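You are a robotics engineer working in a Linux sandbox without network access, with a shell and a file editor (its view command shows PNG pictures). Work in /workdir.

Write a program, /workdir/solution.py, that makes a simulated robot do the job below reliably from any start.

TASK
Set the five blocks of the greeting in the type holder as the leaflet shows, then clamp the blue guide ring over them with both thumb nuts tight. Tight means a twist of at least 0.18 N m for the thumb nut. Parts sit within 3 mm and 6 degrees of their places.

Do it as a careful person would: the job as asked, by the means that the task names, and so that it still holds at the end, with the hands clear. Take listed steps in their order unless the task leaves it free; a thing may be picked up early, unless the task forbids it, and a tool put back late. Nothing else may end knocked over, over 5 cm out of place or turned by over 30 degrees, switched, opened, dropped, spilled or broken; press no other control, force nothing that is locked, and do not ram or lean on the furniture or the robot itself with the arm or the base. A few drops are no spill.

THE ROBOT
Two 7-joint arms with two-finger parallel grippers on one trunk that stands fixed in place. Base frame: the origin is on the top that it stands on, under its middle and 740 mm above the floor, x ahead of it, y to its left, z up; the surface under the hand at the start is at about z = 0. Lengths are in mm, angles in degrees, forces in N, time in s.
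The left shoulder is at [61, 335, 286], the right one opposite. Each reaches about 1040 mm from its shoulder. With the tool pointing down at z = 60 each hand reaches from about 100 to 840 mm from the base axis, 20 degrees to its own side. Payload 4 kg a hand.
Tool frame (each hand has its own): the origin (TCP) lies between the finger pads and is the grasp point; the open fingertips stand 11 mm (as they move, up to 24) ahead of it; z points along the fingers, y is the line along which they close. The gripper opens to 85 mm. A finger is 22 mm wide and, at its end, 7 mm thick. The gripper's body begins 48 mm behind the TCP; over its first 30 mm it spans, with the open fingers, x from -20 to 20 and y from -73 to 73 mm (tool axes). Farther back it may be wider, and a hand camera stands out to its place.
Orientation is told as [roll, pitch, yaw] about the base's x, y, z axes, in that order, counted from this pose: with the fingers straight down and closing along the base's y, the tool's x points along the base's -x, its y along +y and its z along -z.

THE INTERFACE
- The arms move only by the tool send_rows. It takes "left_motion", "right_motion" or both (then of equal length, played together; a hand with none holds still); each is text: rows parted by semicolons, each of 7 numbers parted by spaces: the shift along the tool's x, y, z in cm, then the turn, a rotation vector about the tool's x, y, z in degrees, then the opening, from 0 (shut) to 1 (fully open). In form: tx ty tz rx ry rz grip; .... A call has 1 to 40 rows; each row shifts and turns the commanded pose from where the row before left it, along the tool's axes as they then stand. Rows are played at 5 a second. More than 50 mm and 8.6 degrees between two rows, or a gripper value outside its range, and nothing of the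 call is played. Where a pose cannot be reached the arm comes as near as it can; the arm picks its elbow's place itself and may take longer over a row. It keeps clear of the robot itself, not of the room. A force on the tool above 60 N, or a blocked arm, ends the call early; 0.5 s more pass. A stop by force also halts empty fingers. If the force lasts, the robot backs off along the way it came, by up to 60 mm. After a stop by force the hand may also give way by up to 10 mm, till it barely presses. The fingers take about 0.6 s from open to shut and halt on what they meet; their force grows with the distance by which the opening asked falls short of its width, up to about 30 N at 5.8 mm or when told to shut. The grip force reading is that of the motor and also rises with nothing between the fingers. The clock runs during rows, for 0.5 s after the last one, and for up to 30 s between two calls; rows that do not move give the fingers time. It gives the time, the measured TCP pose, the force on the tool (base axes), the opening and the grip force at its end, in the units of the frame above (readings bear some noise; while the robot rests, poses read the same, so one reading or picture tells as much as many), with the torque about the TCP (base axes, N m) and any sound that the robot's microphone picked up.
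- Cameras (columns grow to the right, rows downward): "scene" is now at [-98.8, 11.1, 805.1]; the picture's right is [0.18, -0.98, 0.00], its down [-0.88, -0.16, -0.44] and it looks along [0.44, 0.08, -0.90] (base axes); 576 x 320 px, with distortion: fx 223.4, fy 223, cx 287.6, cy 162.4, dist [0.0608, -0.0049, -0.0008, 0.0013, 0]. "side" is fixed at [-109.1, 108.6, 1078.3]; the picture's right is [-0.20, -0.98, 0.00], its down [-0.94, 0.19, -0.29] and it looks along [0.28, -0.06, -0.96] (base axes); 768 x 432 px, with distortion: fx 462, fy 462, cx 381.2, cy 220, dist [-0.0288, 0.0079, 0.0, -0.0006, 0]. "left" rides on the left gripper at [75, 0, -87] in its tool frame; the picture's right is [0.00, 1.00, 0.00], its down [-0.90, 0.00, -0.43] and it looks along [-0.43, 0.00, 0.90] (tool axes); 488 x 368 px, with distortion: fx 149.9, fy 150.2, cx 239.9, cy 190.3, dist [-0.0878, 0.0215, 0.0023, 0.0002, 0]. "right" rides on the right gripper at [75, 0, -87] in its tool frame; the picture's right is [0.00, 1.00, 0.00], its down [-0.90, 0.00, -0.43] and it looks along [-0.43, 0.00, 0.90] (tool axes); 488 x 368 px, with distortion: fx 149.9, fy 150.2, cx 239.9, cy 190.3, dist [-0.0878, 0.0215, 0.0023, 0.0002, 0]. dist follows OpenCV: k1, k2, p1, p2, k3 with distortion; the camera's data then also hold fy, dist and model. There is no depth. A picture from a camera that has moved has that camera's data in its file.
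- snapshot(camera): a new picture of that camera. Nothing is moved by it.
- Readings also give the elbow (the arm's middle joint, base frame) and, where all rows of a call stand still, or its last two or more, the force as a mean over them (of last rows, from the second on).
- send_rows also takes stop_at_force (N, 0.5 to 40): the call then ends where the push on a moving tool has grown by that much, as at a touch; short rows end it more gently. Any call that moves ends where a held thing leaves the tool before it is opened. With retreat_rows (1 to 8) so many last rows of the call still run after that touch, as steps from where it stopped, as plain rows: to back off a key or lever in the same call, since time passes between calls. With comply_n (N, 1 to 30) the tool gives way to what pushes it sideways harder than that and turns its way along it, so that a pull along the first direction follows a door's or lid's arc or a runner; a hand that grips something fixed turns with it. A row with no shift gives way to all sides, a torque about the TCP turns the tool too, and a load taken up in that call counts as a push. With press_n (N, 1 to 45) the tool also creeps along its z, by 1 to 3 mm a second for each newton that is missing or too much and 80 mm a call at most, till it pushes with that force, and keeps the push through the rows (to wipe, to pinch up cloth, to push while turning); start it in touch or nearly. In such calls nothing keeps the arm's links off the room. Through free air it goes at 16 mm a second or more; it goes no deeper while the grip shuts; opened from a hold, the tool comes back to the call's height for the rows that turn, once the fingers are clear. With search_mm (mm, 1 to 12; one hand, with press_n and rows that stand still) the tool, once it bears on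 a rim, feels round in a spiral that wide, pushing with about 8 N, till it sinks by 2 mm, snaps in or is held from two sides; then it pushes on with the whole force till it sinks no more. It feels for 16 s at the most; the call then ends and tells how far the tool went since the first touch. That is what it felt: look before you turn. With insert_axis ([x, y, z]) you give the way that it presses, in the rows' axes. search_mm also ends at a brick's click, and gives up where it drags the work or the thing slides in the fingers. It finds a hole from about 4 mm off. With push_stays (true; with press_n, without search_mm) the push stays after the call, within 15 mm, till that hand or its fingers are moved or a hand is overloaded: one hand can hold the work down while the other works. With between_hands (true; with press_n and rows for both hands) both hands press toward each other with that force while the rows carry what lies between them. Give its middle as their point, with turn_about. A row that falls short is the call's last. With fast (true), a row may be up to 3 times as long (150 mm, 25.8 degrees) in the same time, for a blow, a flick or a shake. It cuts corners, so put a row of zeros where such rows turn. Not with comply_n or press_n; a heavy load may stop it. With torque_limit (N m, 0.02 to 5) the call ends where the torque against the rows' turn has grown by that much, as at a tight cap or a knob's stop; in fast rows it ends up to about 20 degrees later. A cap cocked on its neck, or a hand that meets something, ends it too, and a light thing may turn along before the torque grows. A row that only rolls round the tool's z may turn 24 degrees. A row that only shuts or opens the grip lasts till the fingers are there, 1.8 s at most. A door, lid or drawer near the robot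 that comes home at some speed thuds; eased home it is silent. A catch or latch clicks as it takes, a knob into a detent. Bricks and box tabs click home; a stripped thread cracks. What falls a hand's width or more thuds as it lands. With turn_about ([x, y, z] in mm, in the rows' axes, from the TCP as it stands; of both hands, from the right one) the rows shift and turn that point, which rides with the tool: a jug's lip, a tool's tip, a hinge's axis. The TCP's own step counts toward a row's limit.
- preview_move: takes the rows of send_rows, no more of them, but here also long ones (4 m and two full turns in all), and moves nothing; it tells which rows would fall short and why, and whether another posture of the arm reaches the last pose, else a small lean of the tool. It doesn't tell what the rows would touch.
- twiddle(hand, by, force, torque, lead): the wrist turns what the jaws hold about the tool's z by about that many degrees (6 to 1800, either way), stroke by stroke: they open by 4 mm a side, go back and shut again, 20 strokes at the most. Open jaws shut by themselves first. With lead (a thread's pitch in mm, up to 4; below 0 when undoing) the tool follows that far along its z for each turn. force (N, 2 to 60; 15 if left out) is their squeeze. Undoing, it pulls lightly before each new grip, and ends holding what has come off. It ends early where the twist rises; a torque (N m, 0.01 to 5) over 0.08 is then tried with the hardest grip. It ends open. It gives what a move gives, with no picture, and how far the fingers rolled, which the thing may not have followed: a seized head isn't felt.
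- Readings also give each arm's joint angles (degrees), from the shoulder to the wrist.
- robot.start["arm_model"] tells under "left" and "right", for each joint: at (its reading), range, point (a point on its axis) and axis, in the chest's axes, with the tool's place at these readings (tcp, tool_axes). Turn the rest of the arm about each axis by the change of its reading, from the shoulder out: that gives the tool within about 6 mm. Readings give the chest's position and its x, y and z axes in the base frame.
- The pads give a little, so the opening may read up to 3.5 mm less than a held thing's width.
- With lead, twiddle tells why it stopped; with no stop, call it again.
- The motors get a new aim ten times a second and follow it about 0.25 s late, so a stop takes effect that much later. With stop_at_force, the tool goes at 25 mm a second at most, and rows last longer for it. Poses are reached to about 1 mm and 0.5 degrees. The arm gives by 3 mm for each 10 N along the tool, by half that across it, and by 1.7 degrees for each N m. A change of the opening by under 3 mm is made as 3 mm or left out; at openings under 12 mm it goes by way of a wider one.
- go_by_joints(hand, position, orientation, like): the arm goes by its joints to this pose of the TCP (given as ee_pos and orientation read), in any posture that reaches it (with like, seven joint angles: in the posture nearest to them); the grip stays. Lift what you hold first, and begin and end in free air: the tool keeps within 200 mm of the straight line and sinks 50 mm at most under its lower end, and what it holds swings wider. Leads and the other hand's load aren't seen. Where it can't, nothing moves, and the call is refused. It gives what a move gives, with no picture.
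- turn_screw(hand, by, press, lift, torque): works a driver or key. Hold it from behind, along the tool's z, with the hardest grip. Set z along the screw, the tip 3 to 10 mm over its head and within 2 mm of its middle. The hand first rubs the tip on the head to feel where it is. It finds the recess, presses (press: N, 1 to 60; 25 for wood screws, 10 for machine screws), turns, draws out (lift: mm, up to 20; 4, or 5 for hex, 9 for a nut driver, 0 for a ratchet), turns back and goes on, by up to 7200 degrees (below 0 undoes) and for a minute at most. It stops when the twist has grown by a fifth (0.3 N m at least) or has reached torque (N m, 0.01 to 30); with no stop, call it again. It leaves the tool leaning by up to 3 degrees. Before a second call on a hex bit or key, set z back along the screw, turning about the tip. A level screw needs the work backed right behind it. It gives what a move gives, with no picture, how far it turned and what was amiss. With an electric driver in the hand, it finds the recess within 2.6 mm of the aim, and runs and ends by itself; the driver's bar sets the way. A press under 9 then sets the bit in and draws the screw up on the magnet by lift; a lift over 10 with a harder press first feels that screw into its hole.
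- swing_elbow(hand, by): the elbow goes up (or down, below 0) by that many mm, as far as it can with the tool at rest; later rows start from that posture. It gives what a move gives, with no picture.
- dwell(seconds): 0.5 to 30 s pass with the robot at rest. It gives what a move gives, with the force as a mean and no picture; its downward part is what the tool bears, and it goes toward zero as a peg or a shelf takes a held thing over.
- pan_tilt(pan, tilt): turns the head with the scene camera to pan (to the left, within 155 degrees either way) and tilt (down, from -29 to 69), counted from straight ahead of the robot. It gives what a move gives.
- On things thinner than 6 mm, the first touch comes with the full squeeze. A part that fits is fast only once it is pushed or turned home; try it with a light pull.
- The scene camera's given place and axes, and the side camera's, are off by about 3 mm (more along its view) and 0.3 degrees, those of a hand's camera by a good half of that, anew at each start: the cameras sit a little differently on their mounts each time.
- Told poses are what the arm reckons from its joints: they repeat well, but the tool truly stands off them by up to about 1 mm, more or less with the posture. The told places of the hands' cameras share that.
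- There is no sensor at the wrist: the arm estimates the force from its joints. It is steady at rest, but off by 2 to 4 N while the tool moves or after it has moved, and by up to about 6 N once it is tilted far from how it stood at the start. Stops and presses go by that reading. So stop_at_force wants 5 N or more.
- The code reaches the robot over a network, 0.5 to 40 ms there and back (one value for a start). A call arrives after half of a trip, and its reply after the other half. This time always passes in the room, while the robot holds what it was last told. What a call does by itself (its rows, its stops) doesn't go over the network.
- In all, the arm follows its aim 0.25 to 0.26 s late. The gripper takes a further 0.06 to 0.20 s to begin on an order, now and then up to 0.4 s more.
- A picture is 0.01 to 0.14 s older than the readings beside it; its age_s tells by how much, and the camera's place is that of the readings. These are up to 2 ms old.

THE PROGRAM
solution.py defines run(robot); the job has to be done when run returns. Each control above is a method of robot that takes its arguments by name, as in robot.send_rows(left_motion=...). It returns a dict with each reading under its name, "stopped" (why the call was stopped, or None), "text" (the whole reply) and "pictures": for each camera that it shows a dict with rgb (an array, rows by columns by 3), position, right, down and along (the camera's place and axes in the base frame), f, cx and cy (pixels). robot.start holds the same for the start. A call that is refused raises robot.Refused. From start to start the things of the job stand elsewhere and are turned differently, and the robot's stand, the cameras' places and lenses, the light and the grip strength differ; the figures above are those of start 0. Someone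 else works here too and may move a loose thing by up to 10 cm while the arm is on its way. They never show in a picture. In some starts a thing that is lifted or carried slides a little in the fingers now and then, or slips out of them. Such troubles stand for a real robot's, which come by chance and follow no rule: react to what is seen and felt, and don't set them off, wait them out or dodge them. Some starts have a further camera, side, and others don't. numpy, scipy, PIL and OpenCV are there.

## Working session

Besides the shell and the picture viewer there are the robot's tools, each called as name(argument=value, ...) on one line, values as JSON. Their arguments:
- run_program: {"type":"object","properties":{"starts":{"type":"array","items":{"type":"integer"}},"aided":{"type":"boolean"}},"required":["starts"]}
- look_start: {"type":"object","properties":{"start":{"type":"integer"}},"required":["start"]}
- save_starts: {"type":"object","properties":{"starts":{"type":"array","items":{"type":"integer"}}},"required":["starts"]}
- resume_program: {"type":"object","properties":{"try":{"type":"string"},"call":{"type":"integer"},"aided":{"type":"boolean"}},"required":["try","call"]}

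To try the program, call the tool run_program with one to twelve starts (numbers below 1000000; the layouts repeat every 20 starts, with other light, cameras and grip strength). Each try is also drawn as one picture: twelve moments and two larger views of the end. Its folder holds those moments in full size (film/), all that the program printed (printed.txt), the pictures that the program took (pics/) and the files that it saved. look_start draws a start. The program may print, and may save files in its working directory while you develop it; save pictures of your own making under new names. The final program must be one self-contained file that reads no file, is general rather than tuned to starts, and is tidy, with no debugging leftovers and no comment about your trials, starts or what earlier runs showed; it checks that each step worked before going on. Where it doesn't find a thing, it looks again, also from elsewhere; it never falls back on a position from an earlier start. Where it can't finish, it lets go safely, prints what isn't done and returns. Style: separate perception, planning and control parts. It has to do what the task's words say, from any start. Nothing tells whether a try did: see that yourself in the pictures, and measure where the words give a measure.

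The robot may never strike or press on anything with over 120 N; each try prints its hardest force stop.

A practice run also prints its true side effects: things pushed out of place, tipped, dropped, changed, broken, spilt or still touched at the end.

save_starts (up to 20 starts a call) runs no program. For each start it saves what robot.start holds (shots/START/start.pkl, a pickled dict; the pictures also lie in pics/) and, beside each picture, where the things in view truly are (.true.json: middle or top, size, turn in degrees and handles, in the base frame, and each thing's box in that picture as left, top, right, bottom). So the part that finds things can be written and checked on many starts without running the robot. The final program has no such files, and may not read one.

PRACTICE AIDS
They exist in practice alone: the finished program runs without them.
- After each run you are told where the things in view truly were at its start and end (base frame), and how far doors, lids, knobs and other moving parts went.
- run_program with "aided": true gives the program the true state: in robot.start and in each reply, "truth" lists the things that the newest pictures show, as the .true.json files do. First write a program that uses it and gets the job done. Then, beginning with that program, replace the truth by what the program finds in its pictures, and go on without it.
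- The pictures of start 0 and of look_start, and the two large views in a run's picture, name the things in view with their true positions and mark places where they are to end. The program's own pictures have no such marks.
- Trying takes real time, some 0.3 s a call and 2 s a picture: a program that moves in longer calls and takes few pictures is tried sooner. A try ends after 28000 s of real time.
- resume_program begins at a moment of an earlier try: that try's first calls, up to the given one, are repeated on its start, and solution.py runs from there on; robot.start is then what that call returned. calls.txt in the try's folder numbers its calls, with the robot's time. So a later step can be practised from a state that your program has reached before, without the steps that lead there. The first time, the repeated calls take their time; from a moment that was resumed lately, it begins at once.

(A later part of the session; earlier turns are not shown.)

```bash
cd /workdir; cat src/a_base.py; cat src/n_cell.py
```

```text
"""Set a greeting in a type holder, lay the guide ring over it and screw down both thumb nuts.

The file has four parts: what is known of the things and the robot, perception, planning and
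control. Lengths are in mm, angles in degrees, forces in N; places are in the base frame.
"""
import copy
import itertools
import re
from collections import Counter
from dataclasses import dataclass, replace
from functools import cached_property, lru_cache, partial

import cv2
import numpy as np
from scipy import ndimage
from scipy.spatial import ConvexHull, cKDTree
from scipy.spatial.transform import Rotation
from scipy.special import ndtr

# ======================================================================================
# The things and the robot
# ======================================================================================

PLATE = (156.0, 92.0)           # the holder's plate; its long side is the holder's x
PLATE_TOP = 15.0
POCKET, POCKET_FLOOR = (54.9, 42.9), 6.0
POCKET_PLAY = 0.45              # between the set type and each wall of the pocket
STUD_X, STUD_TOP = 60.0, 44.0
COLLAR_RADIUS, COLLAR_TOP = 12.0, 25.0

BLOCK_WIDTH, BLOCK_HEIGHT = 14.0, 23.0
BLOCK_LENGTH = {"a": 18.0, "have": 36.0, "heart": 23.0, "day": 31.0, "lovely": 54.0}
SLOTS = {"a": (-18.0, 14.0), "have": (9.0, 14.0), "heart": (-15.5, -14.0), "day": (11.5, -14.0), "lovely": (0.0, 0.0)}    # in the leaflet's order

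RING_OUTER, RING_INNER, RING_THICK = 45.0, 35.0, 6.0
TAB_END, TAB_WIDTH, HOLE_RADIUS = 74.0, 28.0, 3.2
REST_TOP = 12.0
REST_BARS = [(np.array([x, 0.0, 6.0]), np.array(half)) for x, half in ((26, (4.0, 50.0, 6.0)), (-26, (4.0, 50.0, 6.0)), (0, (26.0, 7.0, 6.0)))]

NUT_RADIUS, NUT_HEIGHT, NUT_HEAD, NUT_NECK, NUT_BORE = 12.9, 15.0, 8.5, 7.0, 3.25
THREAD_PITCH = 1.0

SMALL = (*BLOCK_LENGTH, "nut")
PARTS = (*SLOTS, "ring", "nut", "nut")

ARM_AXIS = {"left": np.array([60.0, 330.0]), "right": np.array([60.0, -330.0])}
SHOULDER_Z, WRIST_TO_TCP = 286.0, 309.5
FULL_OPENING = 85.0
CAMERA_AT = np.array([75.0, 0.0, -87.0])
TOOL_DOWN = np.diag([-1.0, 1.0, -1.0])
UP, SIDEWAYS = np.array([0.0, 0.0, 1.0]), np.array([1.0, 1.0, 0.0])
CORNER_SIGNS = np.array(list(itertools.product((-1.0, 1.0), repeat=3)))


def wrap(angle, period=360.0):
    return (angle + period / 2) % period - period / 2


def heading(angle):
    return np.array([np.cos(np.radians(angle)), np.sin(np.radians(angle)), 0.0])


def bearing(vector):
    return float(np.degrees(np.arctan2(vector[1], vector[0])))


def turn(vector):
    """Rotation matrix of a rotation vector."""
    return cv2.Rodrigues(np.radians(np.asarray(vector, float)))[0]


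def turn_vector(matrix):
    return Rotation.from_matrix(matrix).as_rotvec(degrees=True)


def apart(a, b):
    """Distance of two points as seen from above."""
    return float(np.hypot(a[0] - b[0], a[1] - b[1]))


def spaced(half, step):
    """The middles of equal pieces, each about a step long, from -half to half."""
    count = max(1, round(2 * half / step))
    return (np.arange(count) + 0.5) * 2 * half / count - half


class Pose:
    """A rigid placement: origin p, and axes as the columns of R."""

    def __init__(self, p=(0.0, 0.0, 0.0), R=None):
        self.p = np.array(p, float)
        self.R = np.eye(3) if R is None else np.array(R, float)

    @staticmethod
    def level(p, yaw):
        return Pose(p, turn(UP * yaw))

    @staticmethod
    def tool(p, yaw, lean=(0.0, 0.0, 0.0)):
        """A tool that points down, then leans by a level rotation vector."""
        return Pose(p, turn(lean) @ turn(UP * yaw) @ TOOL_DOWN)

    def __matmul__(self, other):
        return Pose(self.p + self.R @ other.p, self.R @ other.R)

    def __call__(self, points):
        return np.asarray(points, float) @ self.R.T + self.p

    def inverse(self):
        return Pose(-self.R.T @ self.p, self.R.T)

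    def shifted(self, by):
        return Pose(self.p + by, self.R)

    def nudged(self, step):
        """Shifted by step[:3] and turned about the own origin by step[3:], in the parent's axes."""
        return Pose(self.p + step[:3], turn(step[3:]) @ self.R)

    def step_to(self, other):
        return np.r_[other.p - self.p, turn_vector(other.R @ self.R.T)]

    @property
    def yaw(self):
        return bearing(self.R[:, 0])

    @property
    def tilt(self):
        return float(np.degrees(np.arccos(np.clip(self.R[2, 2], -1, 1))))

    def yaw_and_lean(self):
        """The arguments that Pose.tool makes this orientation from."""
        axis = np.cross(-UP, self.R[:, 2])
        size = np.linalg.norm(axis)
        lean = axis / max(size, 1e-9) * np.degrees(np.arctan2(size, -self.R[2, 2]))
        return bearing((turn(-lean) @ self.R @ TOOL_DOWN)[:, 0]), lean


def slide(a, b):
    """How far two poses differ; a degree counts as half a millimetre."""
    return np.linalg.norm(a.step_to(b) / [1, 1, 1, 2, 2, 2])


SEATS = {kind: Pose((*slot, POCKET_FLOOR + BLOCK_HEIGHT / 2)) for kind, slot in SLOTS.items()}       # in the holder's frame
SEATS["ring"] = Pose(UP * (COLLAR_TOP + RING_THICK))


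def half_size(kind):
    """Half the extent of a block or nut. Their origins are in their middles; a block's x is its length, its z the printed face."""
    if kind == "nut":
        return np.array([NUT_RADIUS, NUT_RADIUS, NUT_HEIGHT / 2])
    return np.array([BLOCK_LENGTH[kind], BLOCK_WIDTH, BLOCK_HEIGHT]) / 2


def corners(kind):
    """Points whose hull is the outline of a block or nut."""
    if kind == "nut":
        return np.array([heading(a) + UP * s for a in range(0, 360, 20) for s in (1, -1)]) * half_size(kind)
    return CORNER_SIGNS * half_size(kind)


def hulls(kind):
    """Point sets whose hulls cover a block, a nut or the ring. The ring's origin is in its upper face."""
    if kind != "ring":
        return [corners(kind)]
    disc = [RING_OUTER * heading(a) - UP * z for a in range(0, 360, 20) for z in (0, RING_THICK)]
    return [np.array(disc), (CORNER_SIGNS - UP) * [TAB_END, TAB_WIDTH / 2, RING_THICK / 2]]


class Solid:
    """A box, or with rounding an upright cylinder; a hollow in it; and the margin that is kept from it."""

    def __init__(self, pose, half, rounding=0.0, margin=0.0, hollow=None):
        self.pose, self.half, self.rounding, self.margin, self.hollow = pose, np.array(half, float), rounding, margin, hollow

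    @staticmethod
    def rod(a, b, radius, margin=2.5):
        a, b = np.array(a, float), np.array(b, float)
        along = Rotation.align_vectors([b - a], [UP])[0].as_matrix()
        return Solid(Pose((a + b) / 2, along), (0, 0, np.linalg.norm(b - a) / 2), radius, margin)

    def distance(self, points):
        x, y, z = np.moveaxis(np.abs((points - self.pose.p) @ self.pose.R) - self.half, -1, 0)
        flat = np.hypot(np.maximum(x, 0), np.maximum(y, 0)) + np.minimum(np.maximum(x, y), 0) - self.rounding
        distance = np.hypot(np.maximum(flat, 0), np.maximum(z, 0)) + np.minimum(np.maximum(flat, z), 0)
        if self.hollow:
            distance = np.maximum(distance, -self.hollow.distance(points))
        return distance - self.margin


def thing_solids(thing, margin=0.0):
    pose = thing.pose
    if thing.kind in BLOCK_LENGTH:
        return [Solid(pose, half_size(thing.kind), 0.0, margin)]
    if thing.kind == "nut":
        return [Solid(pose, (0, 0, NUT_HEIGHT / 2), NUT_RADIUS, margin)]
    if thing.kind == "ring":
        middle = pose @ Pose(-UP * RING_THICK / 2)
        bore = Solid(middle, (0, 0, 100), RING_INNER)
        return [Solid(middle, (0, 0, RING_THICK / 2), RING_OUTER, margin, bore),
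                Solid(middle, (TAB_END, TAB_WIDTH / 2, RING_THICK / 2), 0.0, margin, bore)]
    if thing.kind == "rest":
        return [Solid(pose @ Pose(centre), half, 0.0, margin) for centre, half in REST_BARS]
    if thing.kind == "holder":
        pocket = Solid(pose @ Pose(UP * (POCKET_FLOOR + 100)), (POCKET[0] / 2, POCKET[1] / 2, 100))
        plate = Solid(pose @ Pose(UP * PLATE_TOP / 2), (PLATE[0] / 2, PLATE[1] / 2, PLATE_TOP / 2), 0.0, 0.4 * margin, pocket)
        return [plate] + [Solid(pose @ Pose((x, 0, top / 2)), (0, 0, top / 2), radius, margin)
                          for x in (STUD_X, -STUD_X) for radius, top in ((COLLAR_RADIUS, COLLAR_TOP), (3.0, STUD_TOP))]
    return [Solid(Pose((*pose.p[:2], 12.0)), (0, 0, 12.0), 0.8 * thing.radius, margin)]


def finger_reach(opening):
    """How far the fingertips stand ahead of the TCP."""
    return -32.6 + np.sqrt(57.0 ** 2 - (opening / 2 - 5.8) ** 2)


# ======================================================================================
# Control: both arms and the cameras
# ======================================================================================

def hover(arm, tool, opening):
    """The pose above this one at which the hand and its load pass over everything."""
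    return raised(tool, opening, SAFE_HEIGHT, arm.load_points, UP if arm.load else way_out(tool))


class Cell:
    """Lets one arm work while the other is out of the way, and keeps the picture of the world fresh."""

    def __init__(self, robot):
        self.robot = robot
        self.arms = {side: Arm(robot, side) for side in ARM_AXIS}
        self.fixed_cameras = [name for name in robot.start["pictures"] if name not in ARM_AXIS]
        self.head = robot.start["head pan, tilt"]
        self.world = None
        self.last_side = None

    def fixed_views(self):
        return [View(self.robot.snapshot(camera=name)["pictures"][name]) for name in self.fixed_cameras]

    def head_views(self):
        """Pictures of the scene camera with the head turned to both sides."""
        for pan in (self.head[0] + 30, self.head[0] - 30):
            self.robot.pan_tilt(pan=float(pan), tilt=60.0)
            yield View(self.robot.snapshot(camera="scene")["pictures"]["scene"])
        self.robot.pan_tilt(pan=float(self.head[0]), tilt=float(min(self.head[1], 68.9)))

    def find_room(self):
        views = [View(picture) for picture in self.robot.start["pictures"].values()]
        leaflet = find_leaflet(views) or find_leaflet(views + list(self.head_views()))
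        if leaflet is None:
            raise GiveUp("the leaflet is not to be seen")
        self.world = World(leaflet)
        for view in views:
            self.world.observe_table(view)

    def obstacles(self, arm):
        return solids(self.world) + self.arms[other(arm.side)].solids()

    def travel(self, arm, goals):
        """Go to the first of the poses that there is a way to. The other arm moves aside if it hangs over it."""
        idle = self.arms[other(arm.side)]
        for goal in itertools.islice(goals, 6):
            claimed = arm_solids(arm.side, goal, Posture(arm.side, [goal]).elbows[0])
            if clearances(idle.side, [idle.aim], FULL_OPENING, claimed).min() < ARM_GAP:
                self.park(idle, claimed)
            if arm.travel(goal, self.obstacles(arm)):
                return True
        return False

    def park(self, arm, claimed=()):
        """Bring an arm up and out of the way; also out of the room that the other arm has claimed."""
        if claimed or not arm.parked:
            poses = parking_poses(arm.side, arm.aim, arm.wrist, self.world, self.obstacles(arm), claimed)
            if any(arm.travel(pose, self.obstacles(arm)) for pose in itertools.islice(poses, 6)):
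                arm.parked = True
                if arm.is_turned_over:
                    arm.straighten()

    def park_both(self):
        for side in sorted(ARM_AXIS, key=lambda side: side != self.last_side):
            self.park(self.arms[side])

    def use(self, side):
        self.park(self.arms[other(side)])
        if self.arms[side].is_turned_over and not self.arms[side].load:
            self.park(self.arms[side])
        self.last_side = side
        return self.arms[side]

    def look(self, arm):
        view = arm.snapshot()
        log_view(view)  #dbg
        if arm.load:
            view.hide([(view.tool @ arm.load.hold)(points) for points in hulls(arm.load.kind)])
        self.world.observe(view, arm.load and arm.load.kind)
        return view

    def overview(self, wide=False):
        self.park_both()
        for view in self.fixed_views() + (list(self.head_views()) if wide else []):
            self.world.observe(view)

    def inspect(self, point, side=None, wrist=None, aside=30.0):
        """Take a close picture of a point. Gives the view, or None."""
        def unhandiness(name):
            distance = apart(point, ARM_AXIS[name])
            return not 170 < distance < 760, self.arms[name].mount is None, name != self.last_side, abs(distance - HANDY_RADIUS)

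        for name in [side] if side else sorted(ARM_AXIS, key=unhandiness):
            arm = self.arms[name]
            poses = list(itertools.islice(viewpoints(name, arm.aim, arm.wrist, point, self.world, wrist, aside), 0, 40, 7))
            if not poses:
                continue
            if arm.load:
                poses = [hover(arm, pose, arm.opening) for pose in poses]
            elif arm.asked_opening < FULL_OPENING:
                arm.grip(FULL_OPENING)
            if self.travel(self.use(name), poses):
                return self.look(arm)
        return None

    def views_round(self, point, side=None, wrist=None):
        """Close pictures of a point: a steep one, and then one from each of three sides."""
        steep = self.inspect(point, side, wrist)
        if steep:
            yield steep
            arm = self.arms[self.last_side]
            wrists = (110, 0, -110) if arm.wrist > 0 else (-110, 0, 110)
            yield from filter(None, (self.inspect(point, arm.side, turned, 85.0) for turned in wrists))

    def examine(self, point, views):
        views = list(views)
        if len(views) > 1:
            self.world.sort_out(views, point)

    def follow_hints(self, visits):
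        """Look closely at the things that have only been seen from afar, the likeliest first. Yields after each."""
        world = self.world

        def hints():
            return [t for t in world.things if t.view is None and t.kind != "rest" and not t.placed and world.on_table(t.pose.p, -20.0)]

        def dullness(hint):
            here = self.arms[self.last_side].pose.p if self.last_side else world.leaflet.p
            interest = min(hint.sureness, 1.5) + 2.5 * hint.astray + {"holder": 5.0, "ring": 1.5}.get(hint.kind, 0.0)
            return hint.visits + apart(hint.pose.p, here) / 500 + apart(hint.pose.p, world.leaflet.p) // 600 - interest

        for _ in range(30):
            hint = min((t for t in hints() if t.visits < visits), key=dullness, default=None)
            if hint is None:
                return
            note("hint", hint.kind, hint.pose.p.round(), hint.visits, round(hint.sureness, 2), hint.astray)  #dbg
            point = hint.pose.p
            views = self.views_round(point, wrist=(None, 100, -100, 0)[hint.visits % 4])
            hint.visits += 1
            steep = next(views, None)
            if steep and world.holder and world.holder.view is steep and self.arms[self.last_side].mount is None:
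                self.calibrate(self.arms[self.last_side])
            if steep and hint in hints() and hint.kind != "holder" and (world.fallen or hint.visits > 2):
                self.examine(point, [steep, *views])
            yield

    def ways_to_look(self):
        """Looks from ever more places. Yields after each."""
        yield from self.follow_hints(1 if self.world.fallen else 2)
        self.overview()
        yield from self.follow_hints(3)
        if self.world.holder:
            self.examine(self.world.holder.pose.p, self.views_round(self.world.holder.pose.p))
            yield
        self.world.forget(self.world.fallen)
        self.overview(wide=True)
        yield from self.follow_hints(4)
        for depth, sign in ((90, 1), (260, -1), (430, 1)):
            for along in np.linspace(-380, 380, 5) * sign:
                point = self.world.leaflet((along, -depth, 0))
                if self.world.on_table(point, 0.0) and self.inspect(point):
                    yield
                    yield from self.follow_hints(3)

    def search(self):
        """Look till the holder and all the parts are accounted for. A stray is cleared first, as it may hide the rest."""
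        world = self.world

        def suffices():
            return not world.missing or world.strays and "holder" not in world.missing

        if not suffices() and not any(suffices() for _ in self.ways_to_look()):
            raise GiveUp(f"not found: {', '.join(world.missing)}")
        if not world.missing:
            world.forget([t for t in world.things if t.kind in PARTS and not t.placed and t.view is None])

    def calibrate(self, arm):
        """Learn how the camera sits on the hand from three views of the holder."""
        wrists = (100, 0, -100) if arm.wrist > 0 else (-100, 0, 100)
        views = list(filter(None, (self.inspect(self.world.holder.pose.p, arm.side, wrist) for wrist in wrists)))
        if len(views) > 1:
            mount, fit = fit_mount(views, holder_shape, level_at(self.world.holder.pose, 0.0))
            note("mount", mount, ps(fit.pose), round(fit.share, 2), fit.count)  #dbg
            if fit.share > 0.65 and np.abs(mount[:3]).max() < 7:
                arm.mount = mount
                self.world.move_holder(fit.pose, views[-1])
                return
        raise Setback("the holder could not be measured")
```

```bash
cd /workdir; cat src/e_world.py
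```

```text
# ======================================================================================
# Perception: what is known to be where
# ======================================================================================

CLOSE_RANGE = 235.0         # from farther than this a small thing is noted but not told apart
GOOD_MISFIT, SURE_MISFIT = 0.15, 0.09
SEAT_TOLERANCE = 2.2
RING_FREEDOM = np.array([30.0, 30.0, 10.0, 3.0, 3.0, 30.0])
REST_POINTS = np.array([(x, y, REST_TOP) for x in (26, -26) for y in range(-45, 46, 5)], float)
HALF_TURN = Pose.level((0, 0, 0), 180.0)


@dataclass(eq=False)
class Thing:
    kind: str               # a block's name, "nut", "ring", "rest", "holder" or "unknown"
    pose: Pose
    view: View = None       # the close view that the pose was last measured in; without one the thing is only a hint
    radius: float = 0.0     # of an unknown thing
    sureness: float = 0.0   # that a block's print is read the right way up; of other things, that they are there
    placed: bool = False
    astray: bool = False    # it may lie anyhow, so that one picture doesn't tell its pose
    visits: int = 0

    def doubt(self):
        self.view, self.placed, self.astray, self.visits = None, False, True, 0


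def reading_sureness(view, name, pose, misfit):
    """How much better a block fits this way round than the other; below zero if it fits worse."""
    return 2 * np.log(fit_standing(view, name, pose @ HALF_TURN, (True,))[1] / misfit)


def identify(view, island):
    """(kind, pose, misfit) of the upright block or nut that best explains an island or a part of it."""
    found = []
    centre = view.on_level(island.pixels.mean(0), BLOCK_HEIGHT)
    for likeness, name, pose in glyph_guesses(view, centre, island.radius)[:2]:
        if likeness > 0.65:
            found.append((name, *fit_standing(view, name, pose)))
    brass = island.pixels[(view.masks["brass"][island.pixels[:, 1], island.pixels[:, 0]] > 0.5) | (island.radius < 20)]
    if len(brass) > 25:
        pose = Pose(view.on_level(brass.mean(0), NUT_HEIGHT - 3) - UP * (NUT_HEIGHT / 2 - 3))
        found.append(("nut", *fit_standing(view, "nut", pose, (False, False, True))))
    note("identify", island.centre.round(), int(island.area), [(k, round(m, 3)) for k, _, m in found])  #dbg
    return min(found, key=lambda f: f[2], default=(None, None, 1.0))


def is_close(view, point, extra=0.0):
    """Whether a hand's camera looks down on a point from near by."""
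    sight = point - view.camera.p
    return view.tool is not None and np.linalg.norm(sight) < CLOSE_RANGE + extra and apart(point, view.camera.p) < extra - 1.15 * sight[2]


def level_at(pose, z):
    return Pose.level((*pose.p[:2], z), pose.yaw)


def rest_shown(view, pose):
    """How much wood a picture shows in the place of a ring's rest that stands under this pose."""
    return view.mask_at("warm", level_at(pose, 0.0)(REST_POINTS)).mean()


def level_ring(view, pose):
    """For a ring that lies about level on the table or on its rest, the exact pose; else None."""
    z = RING_THICK + REST_TOP * (pose.p[2] > (10.0 if rest_shown(view, pose) > 0.3 else 14.0))
    slack = 8.0 if view.camera is view.told else 3.5
    return level_at(pose, z) if pose.tilt < 3.5 and abs(pose.p[2] - z) < slack else None


def upper_face(kind):
    if kind == "ring":
        return RING_POINTS
    return corners(kind)[corners(kind)[:, 2] > 0] * [0.7, 0.7, 1.0]


def is_gone(view, thing):
    """Whether the picture shows bare table in the place of a small thing."""
    if np.linalg.norm(thing.pose.p - view.camera.p) > (400 if view.tool else 1400):
        return False
    spread = 5.0 if thing.kind != "unknown" and view.tool else 14.0
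    points = thing.pose.p + np.array([(x, y, 0) for x in (-1, -0.5, 0, 0.5, 1) for y in (-1, -0.5, 0, 0.5, 1)]) * spread
    return view.mask_at("table", points).min() > 0.5


def has_left(views, thing):
    """Whether the pictures show neither a part's upper face nor another part over it."""
    points = thing.pose(upper_face(thing.kind))
    shown = np.concatenate([view.mask_at("print", points)[view.sees(points)] for view in views])
    return shown.size > 0 and shown.mean() < 0.85


def sits_at(views, kind, pose):
    """Whether the pictures show a block or the ring in just this pose."""
    if kind == "ring":
        found = fit_ring(views, pose, RING_FREEDOM)
        return found is not None and np.linalg.norm(pose.step_to(found) / [1, 1, 1, 1.3, 1.3, 1.3]) < SEAT_TOLERANCE
    marks = [find_mark(view, kind, pose, 4.0) for view in views if view.sees(pose(upper_face(kind))).all()]
    note("sits", kind, [(round(likeness, 2), shift[:2].round(1).tolist()) for likeness, shift in marks])  #dbg
    return bool(marks) and all(likeness > 0.65 and np.linalg.norm(shift) < SEAT_TOLERANCE for likeness, shift in marks)


def find_displaced(views, kind, seat):
    """The pose of a block or the ring that has moved a little from its seat, or None."""
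    if kind == "ring":
        return fit_ring(views, seat, RING_FREEDOM)
    marks = [find_mark(view, kind, seat, 8.0) for view in views if view.sees(seat(upper_face(kind))).all()]
    shifts = np.array([shift for likeness, shift in marks if likeness > 0.65])
    note("displaced", kind, [(round(likeness, 2), shift[:2].round(1).tolist()) for likeness, shift in marks])  #dbg
    return seat @ Pose(shifts.mean(0)) if len(shifts) > max(1, len(marks) / 2) and np.ptp(shifts, axis=0).max() < 2.5 else None


class World:
    """The things on the table, kept up to date by every picture that it is shown."""

    def __init__(self, leaflet):
        self.leaflet = leaflet
        self.things = []
        self.shunned = []       # tool poses in which taking a thing has not worked
        self.table = np.zeros(table_map(20.0).shape[:2], bool)

    def all(self, kind, placed=False):
        return [t for t in self.things if t.kind == kind and t.placed == placed]

    def one(self, kind, placed=False):
        return next(iter(self.all(kind, placed)), None)

    @property
    def holder(self):
        return self.one("holder")

    @property
    def to_do(self):
        return list((Counter(PARTS) - Counter(t.kind for t in self.things if t.placed)).elements())

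    @property
    def missing(self):
        """The kinds of the things that are not accounted for."""
        return list((Counter(("holder", *PARTS)) - Counter(t.kind for t in self.things if t.placed or t.view)).elements())

    @property
    def fallen(self):
        """Strays that have not been measured yet."""
        return [t for t in self.things if t.astray and t.view is None]

    @property
    def strays(self):
        """Those that have."""
        return [t for t in self.things if t.astray and t.view]

    @property
    def is_clamped(self):
        return self.one("nut", placed=True) is not None

    def forget(self, things):
        self.things = [t for t in self.things if t not in things]

    def replace(self, thing):
        self.forget([t for t in self.things if t.kind == thing.kind])
        self.things.append(thing)

    def on_table(self, points, margin):
        """Whether points lie well inside the hull of the table that has been seen, and not behind the leaflet's foot."""
        sides = ConvexHull(table_map(20.0)[self.table][:, :2]).equations
        along, behind, _ = np.moveaxis(self.leaflet.inverse()(points), -1, 0)
        inside = (np.asarray(points)[..., :2] @ sides[:, :2].T + sides[:, 2]).max(-1) < -margin
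        return inside & ((behind < 0) | (np.abs(along) > LEAFLET_WIDTH / 2 + 0.6 * behind))

    def observe_table(self, view):
        self.table |= ndimage.binary_opening(view.mask_at("table", table_map(20.0)) > 0.9, np.ones((3, 3)))

    def observe(self, view, held=None):
        self.observe_table(view)
        if view.tool is not None:
            self.observe_leaflet(view)
        self.observe_holder(view)
        if held != "ring" and not self.one("ring", placed=True):
            self.observe_ring(view)
        self.observe_small_things(view)

    def observe_leaflet(self, view):
        def foot(eye):
            edges = Edges.line((15 - LEAFLET_WIDTH / 2, 0, 0), (LEAFLET_WIDTH / 2 - 15, 0, 0), (0, -1, 0), PAPER, 5.0)
            return edges.only(np.linalg.norm(edges.points - eye, axis=1) < 300)

        if len(foot(self.leaflet.inverse()(view.camera.p)).points) > 30:
            fit = fit_edges([view], foot, self.leaflet, np.array([10.0, 10.0, 0.01, 0.01, 0.01, 1.0]))
            if fit.share > 0.7 and fit.count > 25:
                self.leaflet = fit.pose

    def fit_holder(self, view, pose):
        shape = partial(holder_shape, ringed=bool(self.one("ring", placed=True)))
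        fit = fit_edges([view.blinded(view.blind + view.masks["print"])], shape, level_at(pose, 0.0), ON_TABLE, (9, 5, 3, 1.5, 1.5))
        note("holder fit", ps(fit.pose), round(fit.share, 2), fit.count, round(fit.spread))  #dbg
        return fit

    def observe_holder(self, view):
        holder = self.holder
        if holder and is_close(view, holder.pose.p, 30.0) and view.sees(holder.pose(PLATE_POINTS)).sum() > 2:
            fit = self.fit_holder(view, holder.pose)
            if fit.is_sure:
                self.move_holder(fit.pose, view)
            if fit.share > 0.6 or fit.share > 0.4 and slide(fit.pose, holder.pose) < 1.5:
                return
            holder.view, holder.sureness = None, 0.0
        elif holder and view.mask_at("table", holder.pose(PLATE_POINTS)).mean() > 0.45:
            holder.view, holder.sureness = None, 0.0
        elif holder and holder.view:
            return
        for guess, score in guess_holder(view):
            fit = self.fit_holder(view, guess) if is_close(view, guess.p, 30.0) else None
            sure = fit is not None and fit.is_sure
            elsewhere = holder is None or apart(guess.p, holder.pose.p) > 12 and score > holder.sureness
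            if sure or elsewhere and score > 1.33:
                if holder is None:
                    self.things.append(Thing("holder", guess))
                self.move_holder(fit.pose if sure else guess, view if sure else None, score)
                return

    def move_holder(self, pose, view, sureness=0.0):
        """The holder keeps the way round that it had, and what is in it goes along."""
        holder = self.holder
        if abs(wrap(pose.yaw - holder.pose.yaw)) > 90:
            pose = pose @ HALF_TURN
        for thing in self.things:
            if thing.placed:
                thing.pose = pose @ holder.pose.inverse() @ thing.pose
        holder.pose, holder.view, holder.sureness, holder.visits = pose, view, sureness, 0

    def observe_ring(self, view):
        ring = self.one("ring")
        guesses = [guess for guess in guess_ring(view, REST_TOP + RING_THICK) if self.on_table(guess.p, 30.0)]
        if ring and ring.astray:
            if ring.view is None and guesses and apart(ring.pose.p, guesses[0].p) > 60:
                ring.pose = guesses[0]
            return
        shown = ring is not None and view.sees(ring.pose(RING_POINTS)).mean() > 0.6
        if shown and view.mask_at("table", ring.pose(RING_POINTS)).mean() > 0.5:
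            self.forget([ring])
            ring, shown = None, False
        for guess in ([ring.pose] if shown else []) + guesses:
            pose = is_close(view, guess.p, 30.0) and fit_ring([view], guess, RING_FREEDOM)
            pose = pose and level_ring(view, pose)
            if pose:
                self.move_ring(view, Thing("ring", pose, view))
                return
        if guesses and (ring is None or shown and view.mask_at("blue", ring.pose(RING_POINTS)).mean() < 0.5):
            self.move_ring(view, Thing("ring", guesses[0], visits=ring.visits if ring else 0))

    def move_ring(self, view, ring):
        """The rest is known from the ring that lies on it."""
        self.replace(ring)
        rest = self.one("rest")
        if rest is None or rest_shown(view, ring.pose) > max(rest_shown(view, rest.pose), 0.3):
            self.replace(Thing("rest", level_at(ring.pose, 0.0)))

    def observe_small_things(self, view):
        small = [t for t in self.things if t.kind in SMALL + ("unknown",)]
        self.forget([t for t in small if not t.placed and t not in self.fallen and is_gone(view, t)])
        known = self.all("rest") + [t for t in self.things if t.kind in SMALL and (t.placed or (t.view if t.astray else self.track(view, t)))]
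        for _ in range(3):
            count = len(known)
            for island in small_things(view, [points for thing in known for points in thing_hulls(thing, 1.15)]):
                if not self.on_table(island.centre, 15.0) or not island.whole:
                    continue
                kind, pose, misfit = identify(view, island) if is_close(view, island.centre) else (None, None, 1.0)
                if misfit < self.tolerated_misfit(kind):
                    known.append(self.add_part(view, kind, pose, misfit))
                elif view.tool is None or is_close(view, island.centre, 70.0):
                    self.add_unknown(view, island)
            if len(known) == count:
                break

    def tolerated_misfit(self, kind):
        """A find has to fit well if the thing is thought to be elsewhere, or if anything may lie anyhow.
        One picture doesn't tell whether a fallen nut is upside down."""
        if kind not in self.to_do or kind == "nut" and any(thing.kind == kind for thing in self.fallen):
            return 0.0
        return GOOD_MISFIT if kind in self.missing and not self.fallen else SURE_MISFIT

    def track(self, view, thing):
        """Measure a known part anew where it was. Tells whether it is still there."""
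        if not (is_close(view, thing.pose.p) and view.sees(thing.pose(corners(thing.kind)), 0.0).all()):
            return False
        pose, misfit = fit_standing(view, thing.kind, thing.pose)
        step = thing.pose.step_to(pose)
        note("track", thing.kind, step[[0, 1, 5]].round(1), round(misfit, 3))  #dbg
        if misfit > GOOD_MISFIT or np.linalg.norm(step[:3]) > 5 or abs(step[5]) > 6:
            return False
        self.update_part(view, thing, pose, misfit)
        return True

    @staticmethod
    def update_part(view, thing, pose, misfit):
        thing.pose, thing.view, thing.visits = pose, view, 0
        if thing.kind != "nut" and thing.sureness < 2:
            thing.sureness += reading_sureness(view, thing.kind, pose, misfit)
            note("sureness", thing.kind, round(thing.sureness, 2))  #dbg
            if thing.sureness < 0:
                thing.pose, thing.sureness = pose @ HALF_TURN, -thing.sureness

    def add_part(self, view, kind, pose, misfit):
        thing = Thing(kind, pose)
        self.update_part(view, thing, pose, misfit)
        self.forget([t for t in self.things if t.kind in SMALL and not t.placed and thing_solids(thing)[0].distance(t.pose.p) < 5])
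        self.forget([t for t in self.all("unknown") if apart(t.pose.p, pose.p) < 8 + half_size(kind)[0]])
        self.forget(self.all(kind) if kind != "nut" else [])
        self.things.append(thing)
        return thing

    def add_unknown(self, view, island):
        ring = self.one("ring")
        if ring and apart(ring.pose.p, island.centre) < 62 and not is_close(view, island.centre):
            return
        if self.holder and np.all(np.abs(self.holder.pose.inverse()(island.centre)[:2]) < np.array(PLATE) / 2):
            return
        parts = view.shadow([t.pose(corners(t.kind) * 1.3) for t in self.things if t.kind in SMALL])
        if parts[island.pixels[:, 1], island.pixels[:, 0]].mean() > 0.6:
            return
        thing = next((t for t in self.all("unknown") if apart(t.pose.p, island.centre) < 22), None)
        if thing is None:
            self.things.append(Thing("unknown", Pose(island.centre), radius=min(island.radius, 30.0), sureness=island.shore))
            return
        if is_close(view, island.centre):
            thing.pose, thing.radius = Pose(island.centre), min(island.radius, 30.0)
        thing.sureness += island.shore

    def check_placed(self, views):
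        """Doubt the parts in the holder that the pictures don't show in their seats."""
        for thing in self.things:
            if thing.placed and not sits_at(views, thing.kind, thing.pose):
                thing.doubt()

    def free_covered_seats(self):
        """The middle row and the ring have to come off again if a part that goes in before them is not in its seat."""
        out = set(self.to_do) - set(self.missing)
        for thing in self.things:
            if thing.placed and thing.kind in ("lovely", "ring") and out & set(PARTS[:PARTS.index(thing.kind)]):
                thing.placed, thing.astray, thing.view = False, True, self.holder.view

    def sort_out(self, views, centre):
        """Account for the missing parts round a point, from pictures taken on all sides of it.
        A stray ring hides what is under it, so that waits till the ring is away."""
        near = [t for t in self.things if t.kind in PARTS + ("unknown",) and apart(t.pose.p, centre) < STRAY_RANGE]
        for thing in near:
            measured = thing.view or thing.placed and not self.is_clamped
            lost = thing.kind in SMALL and not thing.placed and thing.view not in views and apart(thing.pose.p, centre) < STRAY_RANGE / 2
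            if measured and (thing.astray or lost or has_left(views, thing)):
                thing.doubt()
        while thing := self.find_seated(views) or self.find_stray(views, centre):
            hints = [t for t in self.all(thing.kind) + self.all("unknown") if t.view is None]
            self.forget([t for t in hints if t in near or t.astray or t.kind == thing.kind != "nut"])
            self.things.append(thing)
            note("found", thing.kind, ps(thing.pose), thing.placed, thing.astray)  #dbg
            if thing.kind == "ring" and thing.astray:
                break
        for thing in self.things:
            if thing.astray and thing.view is views[0] and apart(thing.pose.p, centre) > STRAY_RANGE / 2:
                thing.doubt()

    def find_seated(self, views):
        """A missing block, or the ring, that sits where it belongs or close to that; or None."""
        shown = self.holder and self.holder.view in views
        for kind in (kind for kind in self.missing if shown and kind in SEATS):
            seat = self.holder.pose @ SEATS[kind]
            if sits_at(views, kind, seat):
                return Thing(kind, seat, placed=True)
            if pose := find_displaced(views, kind, seat):
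                return Thing(kind, pose, views[0], astray=True)
        return None

    def find_stray(self, views, centre):
        """The missing part that explains most of what no known thing does, or None."""
        known = [t for t in self.things if t.view or t.placed or t.kind in ("holder", "rest")]
        results = {kind: StraySearch(views, kind, centre, known, self.on_table).run() for kind in dict.fromkeys(self.missing) if kind != "holder"}
        if not any(results.values()):
            return None
        kind = max(filter(results.get, results), key=lambda k: results[k][0])
        pose = results[kind][1]
        if kind == "ring":
            pose = fit_ring(views, pose, RING_FREEDOM) or pose
            level = level_ring(views[0], pose)
            return Thing(kind, level or pose, views[0], astray=level is None)
        standing = level_at(pose, half_size(kind)[2])
        if pose.tilt < 5 and abs(pose.p[2] - standing.p[2]) < 2.5:
            for thing in (Thing(kind, standing), Thing(kind, standing @ HALF_TURN)):
                if self.track(views[0], thing):
                    return thing
        return Thing(kind, pose, views[0], astray=True)
```

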